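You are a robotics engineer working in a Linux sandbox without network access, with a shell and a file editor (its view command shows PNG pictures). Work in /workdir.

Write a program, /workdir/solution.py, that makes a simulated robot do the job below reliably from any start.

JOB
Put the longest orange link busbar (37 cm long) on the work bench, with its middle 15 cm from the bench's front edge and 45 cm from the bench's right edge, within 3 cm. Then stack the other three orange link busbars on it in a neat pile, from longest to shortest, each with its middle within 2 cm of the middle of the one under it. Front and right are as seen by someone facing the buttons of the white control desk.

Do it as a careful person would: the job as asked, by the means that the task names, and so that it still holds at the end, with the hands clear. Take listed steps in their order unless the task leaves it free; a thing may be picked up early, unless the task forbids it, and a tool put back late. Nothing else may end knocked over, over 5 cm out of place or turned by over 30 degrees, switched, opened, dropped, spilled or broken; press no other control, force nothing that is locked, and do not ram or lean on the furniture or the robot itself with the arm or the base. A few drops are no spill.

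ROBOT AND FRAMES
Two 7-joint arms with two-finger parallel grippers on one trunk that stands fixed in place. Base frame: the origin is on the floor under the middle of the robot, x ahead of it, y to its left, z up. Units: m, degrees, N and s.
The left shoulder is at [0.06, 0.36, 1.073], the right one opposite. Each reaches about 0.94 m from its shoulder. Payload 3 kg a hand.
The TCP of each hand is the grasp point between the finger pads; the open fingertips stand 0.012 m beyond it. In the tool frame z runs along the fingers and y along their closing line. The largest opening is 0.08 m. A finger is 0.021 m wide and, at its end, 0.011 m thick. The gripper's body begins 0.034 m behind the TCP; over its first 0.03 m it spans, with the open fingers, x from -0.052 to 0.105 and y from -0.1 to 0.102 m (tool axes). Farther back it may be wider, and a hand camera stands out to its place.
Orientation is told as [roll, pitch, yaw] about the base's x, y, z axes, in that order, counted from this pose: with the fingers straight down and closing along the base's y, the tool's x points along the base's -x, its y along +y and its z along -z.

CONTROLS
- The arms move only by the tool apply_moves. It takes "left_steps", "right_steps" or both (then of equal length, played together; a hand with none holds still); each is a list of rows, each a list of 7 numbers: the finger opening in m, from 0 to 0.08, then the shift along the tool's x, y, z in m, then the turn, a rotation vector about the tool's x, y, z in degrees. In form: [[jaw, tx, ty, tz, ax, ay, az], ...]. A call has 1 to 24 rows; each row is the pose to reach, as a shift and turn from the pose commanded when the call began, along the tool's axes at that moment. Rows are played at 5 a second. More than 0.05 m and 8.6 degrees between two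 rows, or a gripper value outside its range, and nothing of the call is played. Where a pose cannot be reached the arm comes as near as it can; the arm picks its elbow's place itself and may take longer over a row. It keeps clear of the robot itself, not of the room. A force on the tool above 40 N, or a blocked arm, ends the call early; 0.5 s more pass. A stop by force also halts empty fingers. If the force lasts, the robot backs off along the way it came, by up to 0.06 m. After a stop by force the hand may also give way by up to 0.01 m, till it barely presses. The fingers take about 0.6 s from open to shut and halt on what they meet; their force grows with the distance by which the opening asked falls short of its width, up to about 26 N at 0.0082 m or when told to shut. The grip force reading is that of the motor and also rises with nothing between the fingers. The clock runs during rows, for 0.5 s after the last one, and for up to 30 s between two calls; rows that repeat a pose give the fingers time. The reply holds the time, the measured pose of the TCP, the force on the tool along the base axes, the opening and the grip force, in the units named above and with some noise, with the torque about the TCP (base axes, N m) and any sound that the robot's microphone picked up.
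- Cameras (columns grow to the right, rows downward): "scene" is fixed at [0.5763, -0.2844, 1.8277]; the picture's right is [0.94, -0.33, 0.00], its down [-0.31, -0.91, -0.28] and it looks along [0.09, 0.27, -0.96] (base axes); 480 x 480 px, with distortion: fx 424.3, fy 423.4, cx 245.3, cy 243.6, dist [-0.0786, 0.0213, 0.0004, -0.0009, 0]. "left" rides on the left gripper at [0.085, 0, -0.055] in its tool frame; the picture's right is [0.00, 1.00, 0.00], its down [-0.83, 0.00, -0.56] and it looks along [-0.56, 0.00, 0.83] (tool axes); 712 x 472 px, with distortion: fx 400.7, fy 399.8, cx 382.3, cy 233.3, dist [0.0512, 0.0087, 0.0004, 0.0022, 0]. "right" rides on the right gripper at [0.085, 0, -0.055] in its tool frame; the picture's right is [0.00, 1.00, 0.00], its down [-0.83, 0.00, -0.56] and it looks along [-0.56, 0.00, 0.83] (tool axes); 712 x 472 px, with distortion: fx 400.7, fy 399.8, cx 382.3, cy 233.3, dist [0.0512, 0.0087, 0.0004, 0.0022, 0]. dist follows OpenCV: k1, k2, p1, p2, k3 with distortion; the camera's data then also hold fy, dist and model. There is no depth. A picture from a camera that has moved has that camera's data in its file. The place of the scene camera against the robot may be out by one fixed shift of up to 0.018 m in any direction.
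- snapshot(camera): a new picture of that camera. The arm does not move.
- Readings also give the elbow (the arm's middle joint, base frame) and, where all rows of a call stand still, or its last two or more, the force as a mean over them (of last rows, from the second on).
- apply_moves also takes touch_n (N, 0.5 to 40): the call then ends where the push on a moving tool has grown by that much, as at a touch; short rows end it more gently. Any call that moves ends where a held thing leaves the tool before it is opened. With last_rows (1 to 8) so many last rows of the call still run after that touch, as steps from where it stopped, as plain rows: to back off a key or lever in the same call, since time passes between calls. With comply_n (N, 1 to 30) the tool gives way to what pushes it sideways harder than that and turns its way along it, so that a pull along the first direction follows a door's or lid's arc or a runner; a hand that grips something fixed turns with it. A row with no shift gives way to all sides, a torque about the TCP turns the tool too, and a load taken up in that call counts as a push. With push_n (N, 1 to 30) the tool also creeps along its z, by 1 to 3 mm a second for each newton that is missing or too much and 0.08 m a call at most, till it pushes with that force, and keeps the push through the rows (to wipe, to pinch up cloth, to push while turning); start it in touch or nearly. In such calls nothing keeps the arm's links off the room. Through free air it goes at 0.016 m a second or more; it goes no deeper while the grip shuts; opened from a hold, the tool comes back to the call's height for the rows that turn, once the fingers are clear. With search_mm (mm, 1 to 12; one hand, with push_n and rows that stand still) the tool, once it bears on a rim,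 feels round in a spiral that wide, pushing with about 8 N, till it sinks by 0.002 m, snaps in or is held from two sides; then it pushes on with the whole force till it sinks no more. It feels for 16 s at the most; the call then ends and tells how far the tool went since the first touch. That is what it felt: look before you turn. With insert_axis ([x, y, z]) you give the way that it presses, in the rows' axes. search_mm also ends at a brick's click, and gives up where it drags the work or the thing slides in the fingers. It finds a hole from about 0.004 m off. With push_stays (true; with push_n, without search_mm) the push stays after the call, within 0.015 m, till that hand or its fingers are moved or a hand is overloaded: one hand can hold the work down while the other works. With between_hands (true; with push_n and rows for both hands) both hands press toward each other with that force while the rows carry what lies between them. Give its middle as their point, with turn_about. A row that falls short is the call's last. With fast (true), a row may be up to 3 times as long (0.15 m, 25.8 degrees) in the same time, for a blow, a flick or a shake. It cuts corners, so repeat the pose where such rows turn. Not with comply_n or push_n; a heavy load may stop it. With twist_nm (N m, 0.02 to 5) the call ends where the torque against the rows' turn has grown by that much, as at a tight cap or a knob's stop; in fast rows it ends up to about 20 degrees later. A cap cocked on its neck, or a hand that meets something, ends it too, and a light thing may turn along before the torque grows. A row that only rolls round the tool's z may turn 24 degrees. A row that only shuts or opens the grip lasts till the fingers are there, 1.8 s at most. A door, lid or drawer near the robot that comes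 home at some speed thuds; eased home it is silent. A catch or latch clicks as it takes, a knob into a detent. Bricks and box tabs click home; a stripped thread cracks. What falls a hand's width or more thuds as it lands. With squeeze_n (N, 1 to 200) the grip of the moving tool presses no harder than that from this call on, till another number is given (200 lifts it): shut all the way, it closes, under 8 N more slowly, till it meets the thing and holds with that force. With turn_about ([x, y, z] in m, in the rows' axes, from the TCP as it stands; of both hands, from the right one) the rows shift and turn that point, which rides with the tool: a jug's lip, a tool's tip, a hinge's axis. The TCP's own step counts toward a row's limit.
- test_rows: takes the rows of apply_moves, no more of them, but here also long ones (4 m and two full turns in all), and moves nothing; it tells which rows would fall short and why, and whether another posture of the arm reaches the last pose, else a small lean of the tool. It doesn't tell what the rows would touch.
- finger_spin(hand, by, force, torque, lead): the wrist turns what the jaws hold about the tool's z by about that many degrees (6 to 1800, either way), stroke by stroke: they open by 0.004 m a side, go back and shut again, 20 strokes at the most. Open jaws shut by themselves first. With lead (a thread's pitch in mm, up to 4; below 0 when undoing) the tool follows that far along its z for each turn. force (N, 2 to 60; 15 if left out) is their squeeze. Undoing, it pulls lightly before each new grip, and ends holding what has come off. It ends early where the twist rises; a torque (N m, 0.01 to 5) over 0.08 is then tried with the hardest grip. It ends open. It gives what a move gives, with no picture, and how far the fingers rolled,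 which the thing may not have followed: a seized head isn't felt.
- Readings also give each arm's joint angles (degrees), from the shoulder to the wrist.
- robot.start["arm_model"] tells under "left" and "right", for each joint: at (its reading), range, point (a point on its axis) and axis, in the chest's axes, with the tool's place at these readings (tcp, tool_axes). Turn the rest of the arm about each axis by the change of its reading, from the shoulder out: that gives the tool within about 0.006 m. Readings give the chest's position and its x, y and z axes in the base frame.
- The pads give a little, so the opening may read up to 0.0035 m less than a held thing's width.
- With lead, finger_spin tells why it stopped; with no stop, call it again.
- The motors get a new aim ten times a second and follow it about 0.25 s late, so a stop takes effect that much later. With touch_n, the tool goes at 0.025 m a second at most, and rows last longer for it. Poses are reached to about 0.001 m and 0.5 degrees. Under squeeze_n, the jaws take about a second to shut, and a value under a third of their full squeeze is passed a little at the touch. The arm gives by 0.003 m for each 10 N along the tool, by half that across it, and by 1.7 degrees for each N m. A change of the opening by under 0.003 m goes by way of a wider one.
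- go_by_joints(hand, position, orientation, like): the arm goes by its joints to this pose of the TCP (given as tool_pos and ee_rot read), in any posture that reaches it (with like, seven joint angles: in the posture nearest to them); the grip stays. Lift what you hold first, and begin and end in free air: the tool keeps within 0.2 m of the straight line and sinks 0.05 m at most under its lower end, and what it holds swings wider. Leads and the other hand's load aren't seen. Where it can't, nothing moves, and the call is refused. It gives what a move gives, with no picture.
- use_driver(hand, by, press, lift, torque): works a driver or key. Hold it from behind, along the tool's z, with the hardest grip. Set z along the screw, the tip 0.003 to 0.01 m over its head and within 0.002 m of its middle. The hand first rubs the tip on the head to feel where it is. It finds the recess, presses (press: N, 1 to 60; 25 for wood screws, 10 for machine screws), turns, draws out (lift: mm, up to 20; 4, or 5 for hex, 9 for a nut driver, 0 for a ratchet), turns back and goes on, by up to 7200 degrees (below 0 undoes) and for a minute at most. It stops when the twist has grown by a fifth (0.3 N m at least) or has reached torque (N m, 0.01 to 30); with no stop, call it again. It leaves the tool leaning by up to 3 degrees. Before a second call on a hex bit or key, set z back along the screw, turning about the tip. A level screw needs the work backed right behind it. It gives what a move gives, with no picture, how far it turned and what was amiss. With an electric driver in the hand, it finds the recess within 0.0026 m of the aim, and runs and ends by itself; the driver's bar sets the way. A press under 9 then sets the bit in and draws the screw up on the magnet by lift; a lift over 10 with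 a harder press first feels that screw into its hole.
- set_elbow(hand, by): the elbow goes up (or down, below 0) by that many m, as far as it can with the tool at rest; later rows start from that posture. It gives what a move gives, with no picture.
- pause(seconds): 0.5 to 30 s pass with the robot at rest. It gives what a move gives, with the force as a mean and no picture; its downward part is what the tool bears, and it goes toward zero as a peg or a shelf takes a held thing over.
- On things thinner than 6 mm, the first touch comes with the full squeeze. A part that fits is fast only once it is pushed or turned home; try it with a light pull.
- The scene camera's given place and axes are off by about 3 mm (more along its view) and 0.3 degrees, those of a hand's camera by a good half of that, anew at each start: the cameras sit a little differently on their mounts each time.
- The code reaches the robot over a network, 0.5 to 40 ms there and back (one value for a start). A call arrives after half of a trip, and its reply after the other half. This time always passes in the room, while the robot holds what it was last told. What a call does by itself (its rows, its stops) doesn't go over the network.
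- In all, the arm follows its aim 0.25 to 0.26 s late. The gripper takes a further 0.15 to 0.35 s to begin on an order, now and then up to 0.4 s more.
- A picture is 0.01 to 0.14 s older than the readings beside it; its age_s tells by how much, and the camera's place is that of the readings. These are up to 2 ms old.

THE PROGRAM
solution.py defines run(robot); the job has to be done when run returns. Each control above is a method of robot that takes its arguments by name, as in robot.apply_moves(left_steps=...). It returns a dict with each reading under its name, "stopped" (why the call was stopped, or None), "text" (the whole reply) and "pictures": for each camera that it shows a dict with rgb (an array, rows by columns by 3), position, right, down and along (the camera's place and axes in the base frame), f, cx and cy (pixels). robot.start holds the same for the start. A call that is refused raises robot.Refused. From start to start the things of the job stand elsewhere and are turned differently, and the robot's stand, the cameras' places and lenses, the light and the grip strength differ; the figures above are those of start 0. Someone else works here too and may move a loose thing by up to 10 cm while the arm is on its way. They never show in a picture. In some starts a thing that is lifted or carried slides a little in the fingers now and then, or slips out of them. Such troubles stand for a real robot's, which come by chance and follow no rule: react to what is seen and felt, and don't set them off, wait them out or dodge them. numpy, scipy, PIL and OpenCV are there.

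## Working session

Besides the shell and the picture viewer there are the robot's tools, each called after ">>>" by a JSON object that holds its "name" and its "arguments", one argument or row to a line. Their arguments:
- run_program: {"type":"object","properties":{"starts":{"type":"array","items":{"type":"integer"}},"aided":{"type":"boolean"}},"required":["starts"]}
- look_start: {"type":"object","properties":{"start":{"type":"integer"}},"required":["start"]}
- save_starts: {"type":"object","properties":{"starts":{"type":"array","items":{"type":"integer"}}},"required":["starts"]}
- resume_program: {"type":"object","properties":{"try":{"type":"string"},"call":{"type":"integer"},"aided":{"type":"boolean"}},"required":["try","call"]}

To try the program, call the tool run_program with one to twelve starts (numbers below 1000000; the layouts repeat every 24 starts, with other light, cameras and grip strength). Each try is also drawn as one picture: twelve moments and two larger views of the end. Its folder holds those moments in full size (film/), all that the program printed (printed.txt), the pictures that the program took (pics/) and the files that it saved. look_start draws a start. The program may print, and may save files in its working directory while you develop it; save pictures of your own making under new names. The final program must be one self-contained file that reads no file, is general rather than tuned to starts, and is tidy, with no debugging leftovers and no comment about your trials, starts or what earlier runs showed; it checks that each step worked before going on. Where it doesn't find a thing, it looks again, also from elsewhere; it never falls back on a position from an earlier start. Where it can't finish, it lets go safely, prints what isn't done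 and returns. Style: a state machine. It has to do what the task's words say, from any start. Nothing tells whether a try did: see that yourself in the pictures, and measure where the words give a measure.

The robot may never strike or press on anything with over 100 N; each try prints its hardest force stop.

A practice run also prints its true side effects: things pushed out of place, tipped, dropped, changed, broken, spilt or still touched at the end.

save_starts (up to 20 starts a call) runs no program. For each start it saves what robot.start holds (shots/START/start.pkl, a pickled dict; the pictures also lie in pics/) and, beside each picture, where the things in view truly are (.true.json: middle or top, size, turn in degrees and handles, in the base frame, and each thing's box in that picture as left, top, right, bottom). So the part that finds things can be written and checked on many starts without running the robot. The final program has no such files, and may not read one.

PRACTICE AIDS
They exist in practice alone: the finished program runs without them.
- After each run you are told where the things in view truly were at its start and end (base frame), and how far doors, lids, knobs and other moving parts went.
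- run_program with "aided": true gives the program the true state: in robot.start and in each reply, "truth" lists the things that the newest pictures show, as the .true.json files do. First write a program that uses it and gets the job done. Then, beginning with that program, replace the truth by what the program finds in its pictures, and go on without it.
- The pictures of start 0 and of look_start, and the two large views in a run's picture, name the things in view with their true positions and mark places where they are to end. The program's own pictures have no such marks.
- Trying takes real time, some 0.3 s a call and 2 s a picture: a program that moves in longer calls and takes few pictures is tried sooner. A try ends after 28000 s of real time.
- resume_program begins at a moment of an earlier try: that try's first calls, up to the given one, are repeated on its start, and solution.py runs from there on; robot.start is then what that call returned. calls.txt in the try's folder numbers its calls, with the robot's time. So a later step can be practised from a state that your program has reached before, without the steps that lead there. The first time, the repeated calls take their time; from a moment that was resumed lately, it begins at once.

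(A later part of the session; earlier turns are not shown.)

```bash
cd /workdir && cat src/c_act.py; cat dev/footer.py; cat dev/build.sh; cat dev/p.sh
```

```text
# ------------------------------------------------------------------ moving

def tool_axes(roll, pitch, yaw):
    return Rotation.from_euler("xyz", [roll, pitch, yaw]).as_matrix() @ np.diag([-1.0, 1.0, -1.0])


class Arms:
    """Moves the hands in the base frame and keeps the newest readings."""

    def __init__(self, robot):
        self.robot = robot
        self.reading = robot.start
        self.opening = {hand: FULL_OPENING for hand in HANDS}
        self.camera_error = {hand: 0.0 for hand in HANDS}  # along the fingers' closing line

    def tcp(self, hand):
        return np.array(self.reading[f"{hand}_tool_pos"], float)

    def angles(self, hand):
        """Roll, pitch and yaw; the yaw is told within the turn that the wrist allows."""
        roll, pitch, yaw = np.radians(self.reading[f"{hand}_ee_rot"])
        centre = -SIDE[hand] * np.pi / 2
        return np.array([roll, pitch, centre + (yaw - centre + np.pi) % (2 * np.pi) - np.pi])

    def yaw(self, hand):
        return self.angles(hand)[2]

    def width(self, hand):
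        return self.reading[f"{hand}_grip_width"]

    def holds(self, hand):
        return self.opening[hand] == 0 and 0.006 < self.width(hand) < BAR_WIDTH + 0.004

    def move(self, goals, step=0.04, **options):
        """Takes each named hand straight to a position and a yaw. Tells whether all got there."""
        while True:
            ways = {hand: np.array([*position, 0, 0, yaw]) - [*self.tcp(hand), *self.angles(hand)]
                    for hand, (position, yaw) in goals.items()}
            turn = min(4 * step, 0.13)
            count = int(max(max(np.linalg.norm(way[:3]) / step, abs(way[5]) / turn) for way in ways.values())) + 1
            shares = np.arange(1, min(count, 22) + 1) / count
            rows = {f"{hand}_steps": [self._row(hand, way * share) for share in [*shares, shares[-1]]]
                    for hand, way in ways.items()}
            self.reading = self.robot.apply_moves(**rows, **options)
            if self.reading["stopped"] or not all(
                    np.linalg.norm(self.tcp(hand) - goals[hand][0] + way[:3] * (1 - shares[-1])) < 0.006
                    for hand, way in ways.items()):
                return False
            if count == len(shares):
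                return True

    def _row(self, hand, change):
        now = tool_axes(*self.angles(hand))
        turn = Rotation.from_matrix(now.T @ tool_axes(*(self.angles(hand) + change[3:]))).as_rotvec(degrees=True)
        return [self.opening[hand], *map(float, now.T @ change[:3]), *map(float, turn)]

    def go(self, hand, xy, z, yaw, step=0.04, **options):
        return self.move({hand: (at_height(xy, z), yaw)}, step, **options)

    def rise(self, hand, z, step=0.02):
        return self.go(hand, self.tcp(hand)[:2], max(z, self.tcp(hand)[2]), self.yaw(hand), step)

    def feel_down(self, hand, xy, z, yaw):
        """Sinks slowly towards z. Tells whether the hand, or what it holds, came to rest on something."""
        self.go(hand, xy, z, yaw, step=0.0018, touch_n=4)
        return bool(self.reading["stopped"])

    def set_opening(self, hand, opening):
        self.opening[hand] = opening
        self.reading = self.robot.apply_moves(**{f"{hand}_steps": [[opening, 0, 0, 0, 0, 0, 0]] * 5})

    def look(self, hand):
        picture = dict(self.robot.snapshot(camera=hand)["pictures"][hand])
        for key in ("position", "right", "down", "along"):
            picture[key] = np.asarray(picture[key], float)
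        axes = tool_axes(*self.angles(hand))
        picture["position"] = picture["position"] - self.camera_error[hand] * axes[:, 1]
        return View(picture, self.tcp(hand), axes, self.width(hand))


# ------------------------------------------------------- the state machine

class State(Enum):
    FIND_BENCH = auto()
    SURVEY = auto()
    PLAN = auto()
    APPROACH = auto()
    GRIP = auto()
    CARRY = auto()
    CHECK_PILE = auto()
    SET_DOWN = auto()
    RELEASE = auto()
    WITHDRAW = auto()
    FINISH = auto()
    DONE = auto()


class Job:
    """Each state is the method of its name, which does one step, checks it and returns the next state."""

    MOST_SURVEYS = 40
    HOVER = 0.13  # the TCP's height over the bench for a look at one bar

    def __init__(self, robot):
        self.arms = Arms(robot)
        self.bench = None
        self.move = None
        self.surveys = 0
        self.fruitless_plans = 0
        self.failed_grips = []
        self.hang = 0.0  # from the TCP down to the held bar's underside
        self.trouble = "the tries ran out"

    def run(self):
        state = State.FIND_BENCH
        while state is not State.DONE:
            try:
                state = getattr(self, state.name.lower())()
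            except self.arms.robot.Refused as refusal:
                print(f"The robot refused a call in {state.name}: {refusal}")
                self.trouble = "the robot refused a call"
                state = {State.FIND_BENCH: State.FINISH, State.WITHDRAW: State.FINISH,
                         State.FINISH: State.DONE}.get(state, State.WITHDRAW if self.move else State.FINISH)
        self.report()

    def look_from(self, right, left, z):
        """Both hand cameras' views ahead from these places."""
        self.arms.opening = {hand: FULL_OPENING for hand in HANDS}
        self.arms.move({"right": (at_height(right, z), 0.0), "left": (at_height(left, z), 0.0)})
        return [self.arms.look(hand) for hand in HANDS]

    def find_bench(self):
        """Finds the bench's height from two views of the bars, and then its front and right edge."""
        views = []
        for shift in np.array([(0, 0), (-0.1, -0.15), (0.06, 0.12), (-0.05, -0.3)]):
            near = self.look_from(shift + (0.45, -0.5), shift + (0.45, 0.3), 1.3)
            far = self.look_from(shift + (0.57, -0.3), shift + (0.57, 0.22), 1.3)
            views += near + far
            bars_at = height_of_bars(list(zip(views[0::4] + views[1::4], views[2::4] + views[3::4])),
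                                     np.arange(0.7, 1.0, 0.004))
            if bars_at is None:
                continue
            z = bars_at - BAR_HEIGHT / 2
            bars = best_of([seen for view in views for seen in find_bars(view, z + BAR_HEIGHT)])
            edges = bench_edges(views, z, bars) if bars else None
            if edges:
                self.bench = Bench(z, *edges)
                for bar in bars:
                    self.bench.record(bar)
                self.bench.update_room(views)
                return State.SURVEY
        self.trouble = "the bench's edges or the bars were not found"
        return State.FINISH

    def survey(self):
        """Looks over the bench, from further places too while a bar is missing."""
        bench = self.bench
        self.surveys += 1
        known, views, sightings = bench.bars, [], []
        lookouts = [(0.0, 0.37, 0.87), (0.08, 0.22, 0.68), (0.04, 0.55, 1.05)]
        for from_front, right, left in np.roll(lookouts, -self.fruitless_plans, axis=0):
            new = self.look_from(bench.place(from_front, right), bench.place(from_front, left), bench.z + 0.42)
            views += new
            sightings += [seen for view in new for seen in find_bars(view, bench.z + BAR_HEIGHT)]
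            bench.bars = known
            bench.update_bars(views, sightings, self.move and self.move.bar.length)
            if len(bench.bars) == len(BAR_LENGTHS):
                break
        if bench.bars:
            bench.update_room(views)
        return State.PLAN

    def plan(self):
        count = self.bench.piled()
        if count == len(BAR_LENGTHS) or self.surveys > self.MOST_SURVEYS:
            return State.FINISH
        found = BAR_LENGTHS[count] in self.bench.bars
        self.move = plan_move(self.bench, self.failed_grips) if found else None
        if self.move:
            self.fruitless_plans = 0
            return State.APPROACH
        self.fruitless_plans += 1
        if self.fruitless_plans < 3:
            return State.SURVEY
        self.trouble = "no safe way to move the next bar was found" if found else "the next bar was not found"
        return State.FINISH

    def approach(self):
        """Comes down over the bar in two stages, and at each makes sure that it still lies there."""
        arms, bench, move = self.arms, self.bench, self.move
        grip, hand = move.grip, move.grip.hand
        idle = HANDS[1 - HANDS.index(hand)]
        arms.opening[hand] = grip.opening
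        goals = {hand: (at_height(grip.tcp(move.bar), bench.z + self.HOVER), move.bar.yaw),
                 idle: (at_height(SHOULDER[idle] + (0.34, 0.14 * SIDE[idle]), bench.z + 0.4), 0.0)}
        for tolerance in ((0.025, 0.022, 6), (0.012, 0.007, 3)):
            if not arms.move(goals):
                return self.grip_failed("the hand did not get over the bar")
            seen = locate(arms.look(hand), move.bar, bench.top(move.bar), along=0.12, aside=0.025)
            if not (seen and seen.centred and seen.bar.lies_like(move.bar, *tolerance)):
                print("The bar is not where it was seen before; looking again.")
                return State.WITHDRAW
            move.bar = bench.bars[seen.bar.length] = bench.settled(seen.bar)
            if move.bar.length in BAR_LENGTHS[:bench.piled()]:
                return State.WITHDRAW
            goals = {hand: (at_height(grip.tcp(move.bar), bench.top(move.bar) + 0.04), move.bar.yaw)}
        return State.GRIP

    def grip(self):
        """Feels for the bench beside the bar, or stops at the bar under it, and shuts the fingers just above."""
        arms, bench, move = self.arms, self.bench, self.move
        bar, hand, spot = move.bar, move.grip.hand, move.grip.tcp(move.bar)
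        flush = bench.underside(bar) + FINGERTIP
        if not arms.go(hand, spot, flush + BAR_HEIGHT + 0.006, bar.yaw, step=0.008):
            return self.grip_failed("the hand was stopped above the bar")
        touched = arms.feel_down(hand, spot, flush - (0.012 if bar.level == 0 else -0.001), bar.yaw)
        error = arms.tcp(hand)[2] - flush
        if bar.level == 0 and touched and (error < 0.003 or (error < 0.0065 and not bench.felt)):
            bench.z, bench.felt, flush = bench.z + error, True, flush + error
        elif error > 0.003 or bar.level == 0:
            return self.grip_failed("the fingers did not come down beside the bar")
        arms.go(hand, spot, flush + 0.001, bar.yaw)
        arms.set_opening(hand, 0.0)
        if not arms.holds(hand):
            return self.grip_failed("the fingers did not close on the bar")
        self.hang = arms.tcp(hand)[2] - bench.underside(bar)
        return State.CARRY

    def grip_failed(self, why):
        print(f"No grip: {why}.")
        self.failed_grips.append(self.move.grip.tcp(self.move.bar))
        return State.WITHDRAW

    def carry(self):
        arms, move = self.arms, self.move
        hand, z = move.grip.hand, move.height + self.hang
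        arrived = arms.rise(hand, z, step=0.006)
        if arrived and arms.holds(hand):
            self.check_hold(arms.look(hand))
        for place in move.route:
            arrived = arrived and arms.holds(hand) and arms.go(hand, move.grip.tcp(place), z, place.yaw, step=0.02)
        if not (arrived and arms.holds(hand)):
            return self.carry_failed()
        return State.CHECK_PILE if move.end.level else State.SET_DOWN

    def carry_failed(self):
        if self.arms.holds(self.move.grip.hand):
            print("The hand was stopped on its way; setting the bar down there.")
        else:
            print("The bar slipped out of the fingers.")
            self.bench.record(self.held_bar())
        return State.WITHDRAW

    def held_bar(self):
        hand = self.move.grip.hand
        yaw = self.arms.yaw(hand)
        return Bar(self.move.bar.length, self.arms.tcp(hand)[:2] - self.move.grip.offset * heading(yaw), yaw)

    def bar_at_fingers(self, view):
        """The bar between the fingers as the view shows it, or None."""
        top = self.arms.tcp(self.move.grip.hand)[2] - self.hang + BAR_HEIGHT
        seen = locate(view, self.held_bar(), top, along=0.08, aside=0.008, degrees=3)
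        return seen.bar if seen and seen.centred else None

    def check_hold(self, view):
        """Measures where along the bar the fingers hold it. They centre it, so what shows aside is the camera's error."""
        arms, move = self.arms, self.move
        hand, bar = move.grip.hand, self.bar_at_fingers(view)
        if bar:
            from_middle = arms.tcp(hand)[:2] - bar.middle
            move.grip = replace(move.grip, offset=from_middle @ heading(bar.yaw))
            arms.camera_error[hand] = np.clip(arms.camera_error[hand] - from_middle @ across(bar.yaw), -0.005, 0.005)

    def check_pile(self):
        """Looks at the pile from beside it, and aims at where its top bar lies now."""
        arms, bench, move = self.arms, self.bench, self.move
        hand, below = move.grip.hand, bench.bars[BAR_LENGTHS[move.end.level - 1]]
        seen = locate(arms.look(hand), below, bench.top(below), along=0.08, aside=0.02)
        if seen and seen.centred and not seen.bar.lies_like(below, 0.007, 0.005, 4):
            bench.bars[below.length] = seen.bar
        if not seen or bench.piled() < move.end.level:
            print("The pile is not as it was left; putting the bar back.")
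            move.end = replace(move.bar, middle=move.bar.middle)
            for place in move.route[-2::-1]:
                arms.go(hand, move.grip.tcp(place), move.height + self.hang, place.yaw, step=0.02)
        else:
            move.end = facing(hand, bench.target(move.end.level))
        return State.SET_DOWN

    def set_down(self):
        """Goes over the move's end, allows for any slide in the fingers, and sinks till the bar rests."""
        arms, bench, move = self.arms, self.bench, self.move
        hand, end = move.grip.hand, move.end
        rest = bench.underside(end) + self.hang
        if not (arms.go(hand, move.grip.tcp(end), move.height + self.hang, end.yaw, step=0.02) and arms.holds(hand)):
            return self.carry_failed()
        self.check_hold(arms.look(hand))
        if not (arms.go(hand, move.grip.tcp(end), rest + 0.008, end.yaw, step=0.006) and arms.holds(hand)):
            return self.carry_failed()
        rested = arms.feel_down(hand, move.grip.tcp(end), rest - 0.008, end.yaw)
        if not arms.holds(hand):
            return self.carry_failed()
        return State.RELEASE if rested else State.WITHDRAW

    def release(self):
        """Opens the fingers and measures where the bar has come to lie."""
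        arms, hand = self.arms, self.move.grip.hand
        arms.set_opening(hand, self.move.grip.opening - 0.002)
        laid, seen = self.held_bar(), self.bar_at_fingers(arms.look(hand))
        self.bench.record(seen if seen and not seen.lies_like(laid, 0.003, 0.003, 2) else laid)
        return State.WITHDRAW

    def withdraw(self):
        """Sets down whatever is still held, right where it is, and lifts the hand straight up."""
        arms, hand = self.arms, self.move.grip.hand
        if arms.holds(hand):
            arms.feel_down(hand, arms.tcp(hand)[:2], self.bench.z + FINGERTIP - 0.005, arms.yaw(hand))
            self.bench.record(self.held_bar())
        if arms.opening[hand] == 0 and arms.width(hand) > 0.006:
            arms.set_opening(hand, arms.width(hand) + 0.012)
        arms.rise(hand, self.bench.z + self.HOVER)
        return State.SURVEY if self.surveys <= self.MOST_SURVEYS else State.FINISH

    def finish(self):
        """Takes both hands up and back from the bench."""
        self.arms.move({hand: (at_height(SHOULDER[hand] + (0.36, 0), 1.25), 0.0) for hand in HANDS})
        return State.DONE

    def report(self):
        count = self.bench.piled() if self.bench else 0
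        if count == len(BAR_LENGTHS):
            print("Done: the four busbars are piled at the spot, from longest to shortest.")
        else:
            missing = ", ".join(f"{length * 100:.0f} cm" for length in BAR_LENGTHS[count:])
            print(f"Not done: {self.trouble}. Busbars that are not in their place: {missing}.")


def run(robot):
    Job(robot).run()


# ---- development logging
import pickle as _pickle, time as _time, traceback as _tb
_LOG = []
_TXT = []
_print = print
def print(*a):
    _TXT.append(' '.join(map(str, a)))
    if not _TXT[-1].startswith((' ', '[')): _print(*a)
def _fmt(b): return f"{b.length}:({b.middle[0]:.4f},{b.middle[1]:.4f},{np.degrees(b.yaw):.1f},L{b.level})"
def run(robot):
    job = Job(robot); cur = {'s': ''}
    def truth(r): return [(t['size'][0], t['centre'], t['yaw'], t['tilt']) for t in r.get('truth') or [] if t['name'] == 'link busbar']
    class Proxy:
        start = robot.start; Refused = robot.Refused
        def __getattr__(self, n): return getattr(robot, n)
        def snapshot(self, camera):
            r = robot.snapshot(camera=camera); p = dict(r['pictures'][camera]); a = job.arms
            p['rgb'] = cv2.imencode('.png', p['rgb'])[1]
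            _LOG.append(dict(tag=cur['s'], hand=camera, pic=p, pose=(a.tcp(camera), tool_axes(*a.angles(camera))), jaw=a.width(camera), truth=r.get('truth'), t=a.reading['time_s']))
            print('      snap', len(_LOG) - 1, camera, truth(r) or '')
            for L, c, y, t in truth(r):
                o = cur.get(L)
                if o and job.arms.opening[camera] != 0 and cur['s'] != 'release' and (np.hypot(c[0] - o[0][0], c[1] - o[0][1]) > .003 or abs((y - o[1] + 90) % 180 - 90) > 2): print('   TRUTH moved', L, o, '->', (c, y, t), 'snap', len(_LOG) - 1)
                cur[L] = (c, y, t)
            return r
        def apply_moves(self, **k):
            r = robot.apply_moves(**k)
            for h in HANDS:
                if h + '_steps' in k and (r['stopped'] or job.arms.opening[h] == 0 or 'touch_n' in k):
                    print('      ', r['time_s'], h, r[h + '_tool_pos'], r[h + '_ee_rot'], 'F', r[h + '_ft_force'], 'M', r[h + '_moment'], 'w', r[h + '_grip_width'], r[h + '_grip_force'], (r['stopped'] or '')[:110])
            for line in r['text'].split('\n'):
                if not line.startswith(('left', 'right', 'time_s', 'chest', 'stopped in row')): print('       TEXT', line[:200])
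            return r
    job.arms.robot = Proxy()
    def wrap(name):
        f = getattr(job, name)
        def g():
            cur['s'] = name; t = _time.process_time(); s = f()
            print(f"[{job.arms.reading['time_s']}] {name} -> {s.name} cpu {_time.process_time() - t:.1f}")
            b, m = job.bench, job.move
            if name == 'find_bench' and b: print('   BENCH', round(b.z, 4), b.corner.round(4), _fmt(b.goal))
            if name in ('survey', 'release'): print('   BARS', *map(_fmt, b.bars.values()), 'piled', b.piled())
            if name == 'plan' and s is State.APPROACH: print('   MOVE', m.grip.hand, round(m.grip.offset, 3), m.grip.opening, _fmt(m.bar), '->', *map(_fmt, m.route), '=>', _fmt(m.end), round(m.height, 3))
            if name == 'approach': print('   AT', _fmt(m.bar))
            if name in ('carry', 'set_down'): print('   HOLD', round(m.grip.offset, 4), 'cam', round(job.arms.camera_error[m.grip.hand], 4), 'hang', round(job.hang, 4), 'z', round(b.z, 4))
            return s
        setattr(job, name, g)
    for s in State:
        if s is not State.DONE: wrap(s.name.lower())
    try: job.run()
    except Exception: print(_tb.format_exc())
    open('log.txt', 'w').write('\n'.join(_TXT))
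    _pickle.dump(_LOG, open('log.pkl', 'wb'))
#!/bin/bash
cd /workdir; cat src/a_see.py src/b_plan.py src/c_act.py > dev/core.py
if [ "$1" = final ]; then cp dev/core.py solution.py; else cat dev/core.py dev/footer.py > solution.py; fi
python3 -c "import ast;ast.parse(open('/workdir/solution.py').read())"
#!/bin/bash
# condensed log
grep -v '^      snap\|^       [0-9]' /workdir/runs/$1/log.txt | grep -v 'survey -> PLAN\|plan -> APPROACH\|withdraw -> SURVEY' | cut -c1-${2:-200}
```

View /workdir/start0/pics/000_scene.png

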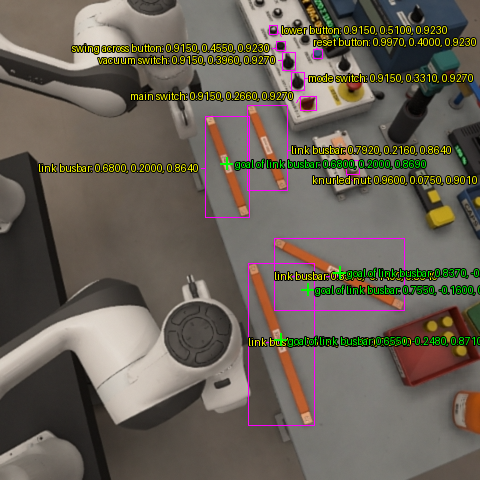

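```bash
cd /workdir; cat dev/t7.py dev/data.py dev/t10.py dev/v.py; cat solution.py | tail -80; ls runs
```

```text
import sys,time;sys.path[:0]=['dev']
from data import *; from mont import montage
from core import *
def V(e): return View(e['pic'],*e['pose'],e['jaw'])
def fmt(b): return f"({b.middle[0]:.3f},{b.middle[1]:.3f},{np.degrees(b.yaw):.0f})"
ims=[];tags=[]
for i,l in logs('005_*'):
    vs=[V(e) for e in l]; S=[s for v in vs for s in find_bars(v,.868)]
    bad=[(s.bar.length,fmt(s.bar)) for s in S if np.hypot(*(s.bar.middle-BARS[i][s.bar.length]['centre'][:2]))>.015]
    bars=best_of(S); ed=bench_edges(vs,.86,bars); b=Bench(.86,*ed)
    for x in bars: b.record(x)
    b.update_room(vs); out=[];t0=time.time()
    im=np.dstack([b.taken*120]*3).astype('u1'); im[b.inside(map_points())<0]=(0,0,70)
    for x in bars: im[x.gap(map_points())<0]=(255,120,0)
    while b.piled()<4 and len(out)<12:
        m=plan_move(b,[])
        if not m: out.append('NONE'); break
        out.append(f"{m.bar.length*1000:.0f}{m.grip.hand[0]}{m.grip.offset:+.2f}"+('*' if len(m.route)>1 else '')+('' if m.end.lies_like(b.goal,.002,.002,1) else fmt(m.end))); b.record(m.end)
        im[np.abs(m.end.gap(map_points()))<.002]=(0,255,0)
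    print(i,(b.corner-[FRONT[i],RIGHT[i]]).round(4),bad,*out,round(time.time()-t0,1)); ims.append(im[60:220,120:450][::-1,::-1]); tags.append(i)
montage(ims,'dev/m.png',4,1,tags)
import pickle,glob,json,re,numpy as np
from scipy.spatial.transform import Rotation as Rot
R0=np.diag([-1.,1,-1])
FRONT={};RIGHT={};BARS={}
for i in range(24):
    th=[t for c in('scene','left','right') for t in json.load(open(f'/workdir/shots/{i}/pics/000_{c}.true.json'))['things']]
    BARS[i]={t['size'][0]:t for t in th if t['name']=='link busbar'}
    m=[t for t in th if t['name']=='main switch']; m=m[0]['centre'] if m else [.915,.266]
    FRONT[i]=m[0]-.31; RIGHT[i]=m[1]-.876
def starts():
    for i in range(24):
        s=pickle.load(open(f'/workdir/shots/{i}/start.pkl','rb'))
        for h in('right','left'):
            yield dict(start=i,tag='start',hand=h,pic=s['pictures'][h],pose=(np.array(s[h+'_tool_pos']),R0),jaw=.08,truth=list(BARS[i].values()))
def logs(pat):
    for f in sorted(glob.glob(f'/workdir/runs/{pat}/log.pkl'),key=lambda f:(f.split('_start')[0],int(re.search(r'start(\d+)',f).group(1)))):
        yield int(re.search(r'start(\d+)',f).group(1)),pickle.load(open(f,'rb'))
import cv2
def load(run):
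    l=pickle.load(open(glob.glob(f'/workdir/runs/{run}/log.pkl')[0],'rb'))
    for e in l:
        if e['pic']['rgb'].ndim<3: e['pic']['rgb']=cv2.imdecode(e['pic']['rgb'],cv2.IMREAD_COLOR)
    return l
# locate on logged views against the truth
import sys;sys.path[:0]=['dev']
from data import *
import core
from core import *
rng=np.random.default_rng(0)
last=[]
bm=core.best_match
def spy(*a):
    r=bm(*a); last[:]=[r]; return r
core.best_match=spy
for run in sys.argv[2:]:
  for k,e in enumerate(load(run)):
    if not re.search(sys.argv[1],e['tag']) or not e['truth']: continue
    v=View(e['pic'],*e['pose'],e['jaw']); T=[t for t in e['truth'] if t['name']=='link busbar']; tcp=e['pose'][0]
    for t in T:
        c=np.array(t['centre']); d=np.linalg.norm(c[:2]-tcp[:2]); held=e['jaw']<.03 and d<.13 and c[2]>tcp[2]-.012
        if any(np.linalg.norm(np.array(o['centre'][:2])-c[:2])<.02 and o['centre'][2]>c[2] for o in T): continue
        lv=0 if held else int(round((c[2]-.864)/.008))
        if e['tag']=='survey':
            if lv==0 or e['hand']=='left': continue
        elif d>.08 or (e['tag']=='check_pile' and held): continue
        b=Bar(t['size'][0],c[:2],np.radians(t['yaw']),lv); g=replace(b,middle=b.middle+rng.normal(0,.003,2),yaw=b.yaw+rng.normal(0,.02))
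        s=locate(v,g,c[2]+.004,along=.08,lengths=BAR_LENGTHS if e['tag']=='survey' else None); sc,f,kind,sh=last[0]; dm=f.middle-b.middle
        print(k,e['tag'],b.length,lv,'OK' if s else 'FAIL',kind,f"al {dm@heading(b.yaw)*1e3:.1f} as {dm@across(b.yaw)*1e3:.1f} yaw {np.degrees(half_turn(f.yaw-b.yaw)):.1f} sc {sc*1e3:.2f}",np.round(sh,2),s and (s.label_edges,s.ends))
# v.py run scale ids... : pictures, raw and with the orange mask
import sys;sys.path[:0]=['dev']
from data import *; from mont import montage; from show import *
from core import *
l=load(sys.argv[1]); ims=[];tags=[]
for a in sys.argv[3:]:
    e=l[int(a.rstrip('s'))]; v=View(e['pic'],*e['pose'],e['jaw'])
    ims.append(sleeve(v) if a.endswith('s') else e['pic']['rgb']); tags.append(a+' '+e['tag'])
montage(ims,'dev/m.png',2 if float(sys.argv[2])>.7 else 3,float(sys.argv[2]),tags)
        """Looks at the pile from beside it, and aims at where its top bar lies now."""
        arms, bench, move = self.arms, self.bench, self.move
        hand, below = move.grip.hand, bench.bars[BAR_LENGTHS[move.end.level - 1]]
        seen = locate(arms.look(hand), below, bench.top(below), along=0.08, aside=0.02)
        if seen and seen.centred and not seen.bar.lies_like(below, 0.007, 0.005, 4):
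            bench.bars[below.length] = seen.bar
        if not seen or bench.piled() < move.end.level:
            print("The pile is not as it was left; putting the bar back.")
            move.end = replace(move.bar, middle=move.bar.middle)
            for place in move.route[-2::-1]:
                arms.go(hand, move.grip.tcp(place), move.height + self.hang, place.yaw, step=0.02)
        else:
            move.end = facing(hand, bench.target(move.end.level))
        return State.SET_DOWN

    def set_down(self):
        """Goes over the move's end, allows for any slide in the fingers, and sinks till the bar rests."""
        arms, bench, move = self.arms, self.bench, self.move
        hand, end = move.grip.hand, move.end
        rest = bench.underside(end) + self.hang
        if not (arms.go(hand, move.grip.tcp(end), move.height + self.hang, end.yaw, step=0.02) and arms.holds(hand)):
            return self.carry_failed()
        self.check_hold(arms.look(hand))
        if not (arms.go(hand, move.grip.tcp(end), rest + 0.008, end.yaw, step=0.006) and arms.holds(hand)):
            return self.carry_failed()
        rested = arms.feel_down(hand, move.grip.tcp(end), rest - 0.008, end.yaw)
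        if not arms.holds(hand):
            return self.carry_failed()
        return State.RELEASE if rested else State.WITHDRAW

    def release(self):
        """Opens the fingers and measures where the bar has come to lie."""
        arms, hand = self.arms, self.move.grip.hand
        arms.set_opening(hand, self.move.grip.opening - 0.002)
        laid, seen = self.held_bar(), self.bar_at_fingers(arms.look(hand))
        self.bench.record(seen if seen and not seen.lies_like(laid, 0.003, 0.003, 2) else laid)
        return State.WITHDRAW

    def withdraw(self):
        """Sets down whatever is still held, right where it is, and lifts the hand straight up."""
        arms, hand = self.arms, self.move.grip.hand
        if arms.holds(hand):
            arms.feel_down(hand, arms.tcp(hand)[:2], self.bench.z + FINGERTIP - 0.005, arms.yaw(hand))
            self.bench.record(self.held_bar())
        if arms.opening[hand] == 0 and arms.width(hand) > 0.006:
            arms.set_opening(hand, arms.width(hand) + 0.012)
        arms.rise(hand, self.bench.z + self.HOVER)
        return State.SURVEY if self.surveys <= self.MOST_SURVEYS else State.FINISH

    def finish(self):
        """Takes both hands up and back from the bench."""
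        self.arms.move({hand: (at_height(SHOULDER[hand] + (0.36, 0), 1.25), 0.0) for hand in HANDS})
        return State.DONE

    def report(self):
        count = self.bench.piled() if self.bench else 0
        if count == len(BAR_LENGTHS):
            print("Done: the four busbars are piled at the spot, from longest to shortest.")
        else:
            missing = ", ".join(f"{length * 100:.0f} cm" for length in BAR_LENGTHS[count:])
            print(f"Not done: {self.trouble}. Busbars that are not in their place: {missing}.")


def run(robot):
    Job(robot).run()

def run(robot):
    a=Arms(robot); h='left'
    def tr():
        T={t['size'][0]:t for t in robot.snapshot(camera='scene')['truth'] if t['name']=='link busbar'}
        t=T.get(.288); print(t and (t['centre'],t['yaw'],t['tilt'])); return T
    def rd(): r=a.reading; print(r['time_s'],r[h+'_tool_pos'],r[h+'_ft_force'],r[h+'_moment'],r[h+'_grip_width'],r['stopped'] and r['stopped'][:60])
    a.go('right',np.array([.4,-.5]),1.26,0)
    c=np.array([.659,.072]); y=-np.pi/2; u=np.array([0,1.]); L=.288; IN=.016; R=L-IN; A=c-(L/2-IN)*u
    a.opening[h]=.04; a.go(h,A,1.0,y); a.go(h,A,.885,y,step=.01); a.feel_down(h,A,.86,y); z0=a.tcp(h)[2]+.001; a.go(h,A,z0,y)
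    a.opening[h]=0; a.reading=robot.apply_moves(left_steps=[[0,0,0,0,0,0,0]]*8,squeeze_n=8); rd()
    for th in np.radians(np.arange(15,181,15)):
        tip=R*np.interp(th,np.radians([0,45,135,180]),[1,.5,.5,0])
        a.go(h,A+(tip-R*np.cos(th))*u,z0+(R-.005)*np.sin(th)+.001,y,step=.02); rd(); tr()
    a.set_opening(h,.04); a.rise(h,1.2); a.go(h,np.array([.4,.4]),1.2,y); tr()
003_start23
004_start23
005_start0
005_start10
005_start12
005_start16
005_start17
005_start18
005_start21
005_start22
005_start3
005_start5
005_start6
005_start9
006_start0
007_start1
007_start11
007_start14
007_start15
007_start19
007_start2
007_start4
007_start7
008_start14
009_start14
010_start14
011_start14
012_start14
```

```bash
cd /workdir && grep -h -B2 -A3 "left the tool" runs/007_start*/log.txt | cut -c1-230; cat runs/012_start14/printed.txt | cut -c1-200 | head -40
```

```text
       151.1 right [0.6272, 0.1362, 0.9042] [0.2, 0.1, 90.1] F [-0.5, -0.2, -0.9] M [0.03, 0.01, 0.05] w 0.0216 26.0 
      snap 37 right [(0.368, [0.708, -0.165, 0.864], -90.0, 0), (0.328, [0.709, -0.164, 0.872], 90.0, 0), (0.288, [0.627, 0.135, 0.895], -90.0, 0), (0.248, [0.728, 0.28, 0.864], -108.0, 0)]
       153.7 right [0.6368, -0.011, 0.9047] [0.2, 0.1, 90.0] F [0.9, -0.5, 0.3] M [0.09, 0.04, -0.01] w 0.0 20.3 stopped in row 9 (right hand): the held thing left the tool; the commanded pose is now the measured one
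The bar slipped out of the fingers.
[153.7] carry -> WITHDRAW cpu 0.3
   HOLD 0.0 cam -0.0007 hang 0.013 z 0.8602
--
      snap 43 right [(0.368, [0.708, -0.165, 0.864], -90.0, 0), (0.328, [0.709, -0.164, 0.872], 90.0, 0), (0.288, [0.648, -0.164, 0.895], -90.0, 0), (0.248, [0.728, 0.28, 0.864], -108.0, 0)]
[178.7] check_pile -> SET_DOWN cpu 0.2
       180.8 right [0.7079, -0.1638, 0.9054] [-0.1, -0.3, 90.4] F [-0.4, -0.2, -0.6] M [0.01, -0.02, 0.03] w 0.0002 20.3 stopped in row 5 (right hand): the held thing left the tool; the commanded pose is now the measured one
The bar slipped out of the fingers.
[180.8] set_down -> WITHDRAW cpu 0.0
   HOLD -0.0007 cam -0.0007 hang 0.0133 z 0.86
--
       34.7 right [0.8132, -0.1415, 0.8957] [0.1, 0.1, 154.9] F [-0.1, -0.5, -2.1] M [0.03, 0.07, 0.03] w 0.0214 21.2 
      snap 8 right [(0.368, [0.65, -0.2, 0.864], -90.0, 0), (0.328, [0.86, -0.164, 0.887], 154.0, 0), (0.288, [0.68, 0.2, 0.864], -90.0, 0), (0.248, [0.78, 0.2, 0.864], -90.0, 0)]
       37.0 right [0.6942, -0.0915, 0.8973] [0.0, 0.4, 154.9] F [-0.2, 1.3, 0.0] M [0.0, 0.03, 0.01] w 0.0001 17.0 stopped in row 8 (right hand): the held thing left the tool; the commanded pose is now the measured one
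The bar slipped out of the fingers.
[37.0] carry -> WITHDRAW cpu 0.2
   HOLD 0.0513 cam 0.0004 hang 0.0124 z 0.8603
214.8 [0.6584, -0.0566, 0.873] [0.6, -0.8, 0.9] [0.0, 0.03, -0.02] 0.0217 None
216.4 [0.6595, -0.0931, 0.9433] [0.0, 0.2, -0.1] [0.05, -0.01, 0.02] 0.0217 None
([0.66, 0.031, 0.901], -90.0, 164)
217.9 [0.6583, -0.1087, 1.0083] [0.4, -0.7, 0.3] [0.03, 0.05, 0.03] 0.0217 None
([0.659, 0.002, 0.937], -90.0, 149)
219.3 [0.659, -0.1105, 1.0618] [-0.3, -1.0, 0.6] [-0.05, -0.01, -0.02] 0.0217 None
([0.66, -0.019, 0.966], -90.0, 134)
220.8 [0.6595, -0.056, 1.1057] [-0.1, -0.5, -0.3] [0.01, 0.03, 0.0] 0.0217 None
([0.66, 0.008, 0.989], -90.0, 117)
222.4 [0.6588, 0.0085, 1.1323] [1.8, 0.4, -1.4] [-0.03, 0.04, 0.02] 0.0217 None
([0.659, 0.035, 1.003], -91.0, 98)
224.0 [0.6597, 0.08, 1.1421] [0.1, -0.9, -1.5] [0.0, 0.02, -0.02] 0.0217 None
([0.659, 0.1, 1.012], -85.0, 95)
225.5 [0.6589, 0.1513, 1.1345] [0.0, -0.2, 2.3] [0.0, 0.01, 0.0] 0.0217 None
([0.659, 0.164, 1.004], -92.0, 91)
227.1 [0.6591, 0.2166, 1.1065] [1.2, 2.1, 9.3] [0.06, 0.07, -0.02] 0.0218 None
([0.659, 0.202, 1.0], 90.0, 76)
228.6 [0.6589, 0.2696, 1.0584] [-0.5, 0.2, 0.3] [-0.03, -0.01, -0.01] 0.0218 None
([0.658, 0.213, 0.973], 89.0, 51)
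230.0 [0.659, 0.2708, 1.0067] [0.1, -0.5, -1.1] [0.02, -0.02, 0.01] 0.0217 None
([0.659, 0.194, 0.942], 90.0, 34)
231.6 [0.6599, 0.2519, 0.9429] [0.4, 0.3, -0.8] [-0.02, 0.02, 0.03] 0.0217 None
([0.66, 0.162, 0.904], 90.0, 17)
233.1 [0.6592, 0.2164, 0.8759] [0.4, 0.0, 3.5] [-0.02, 0.02, 0.07] 0.0217 None
([0.659, 0.122, 0.864], 90.0, 0)
([0.659, 0.122, 0.864], 90.0, 0)
```

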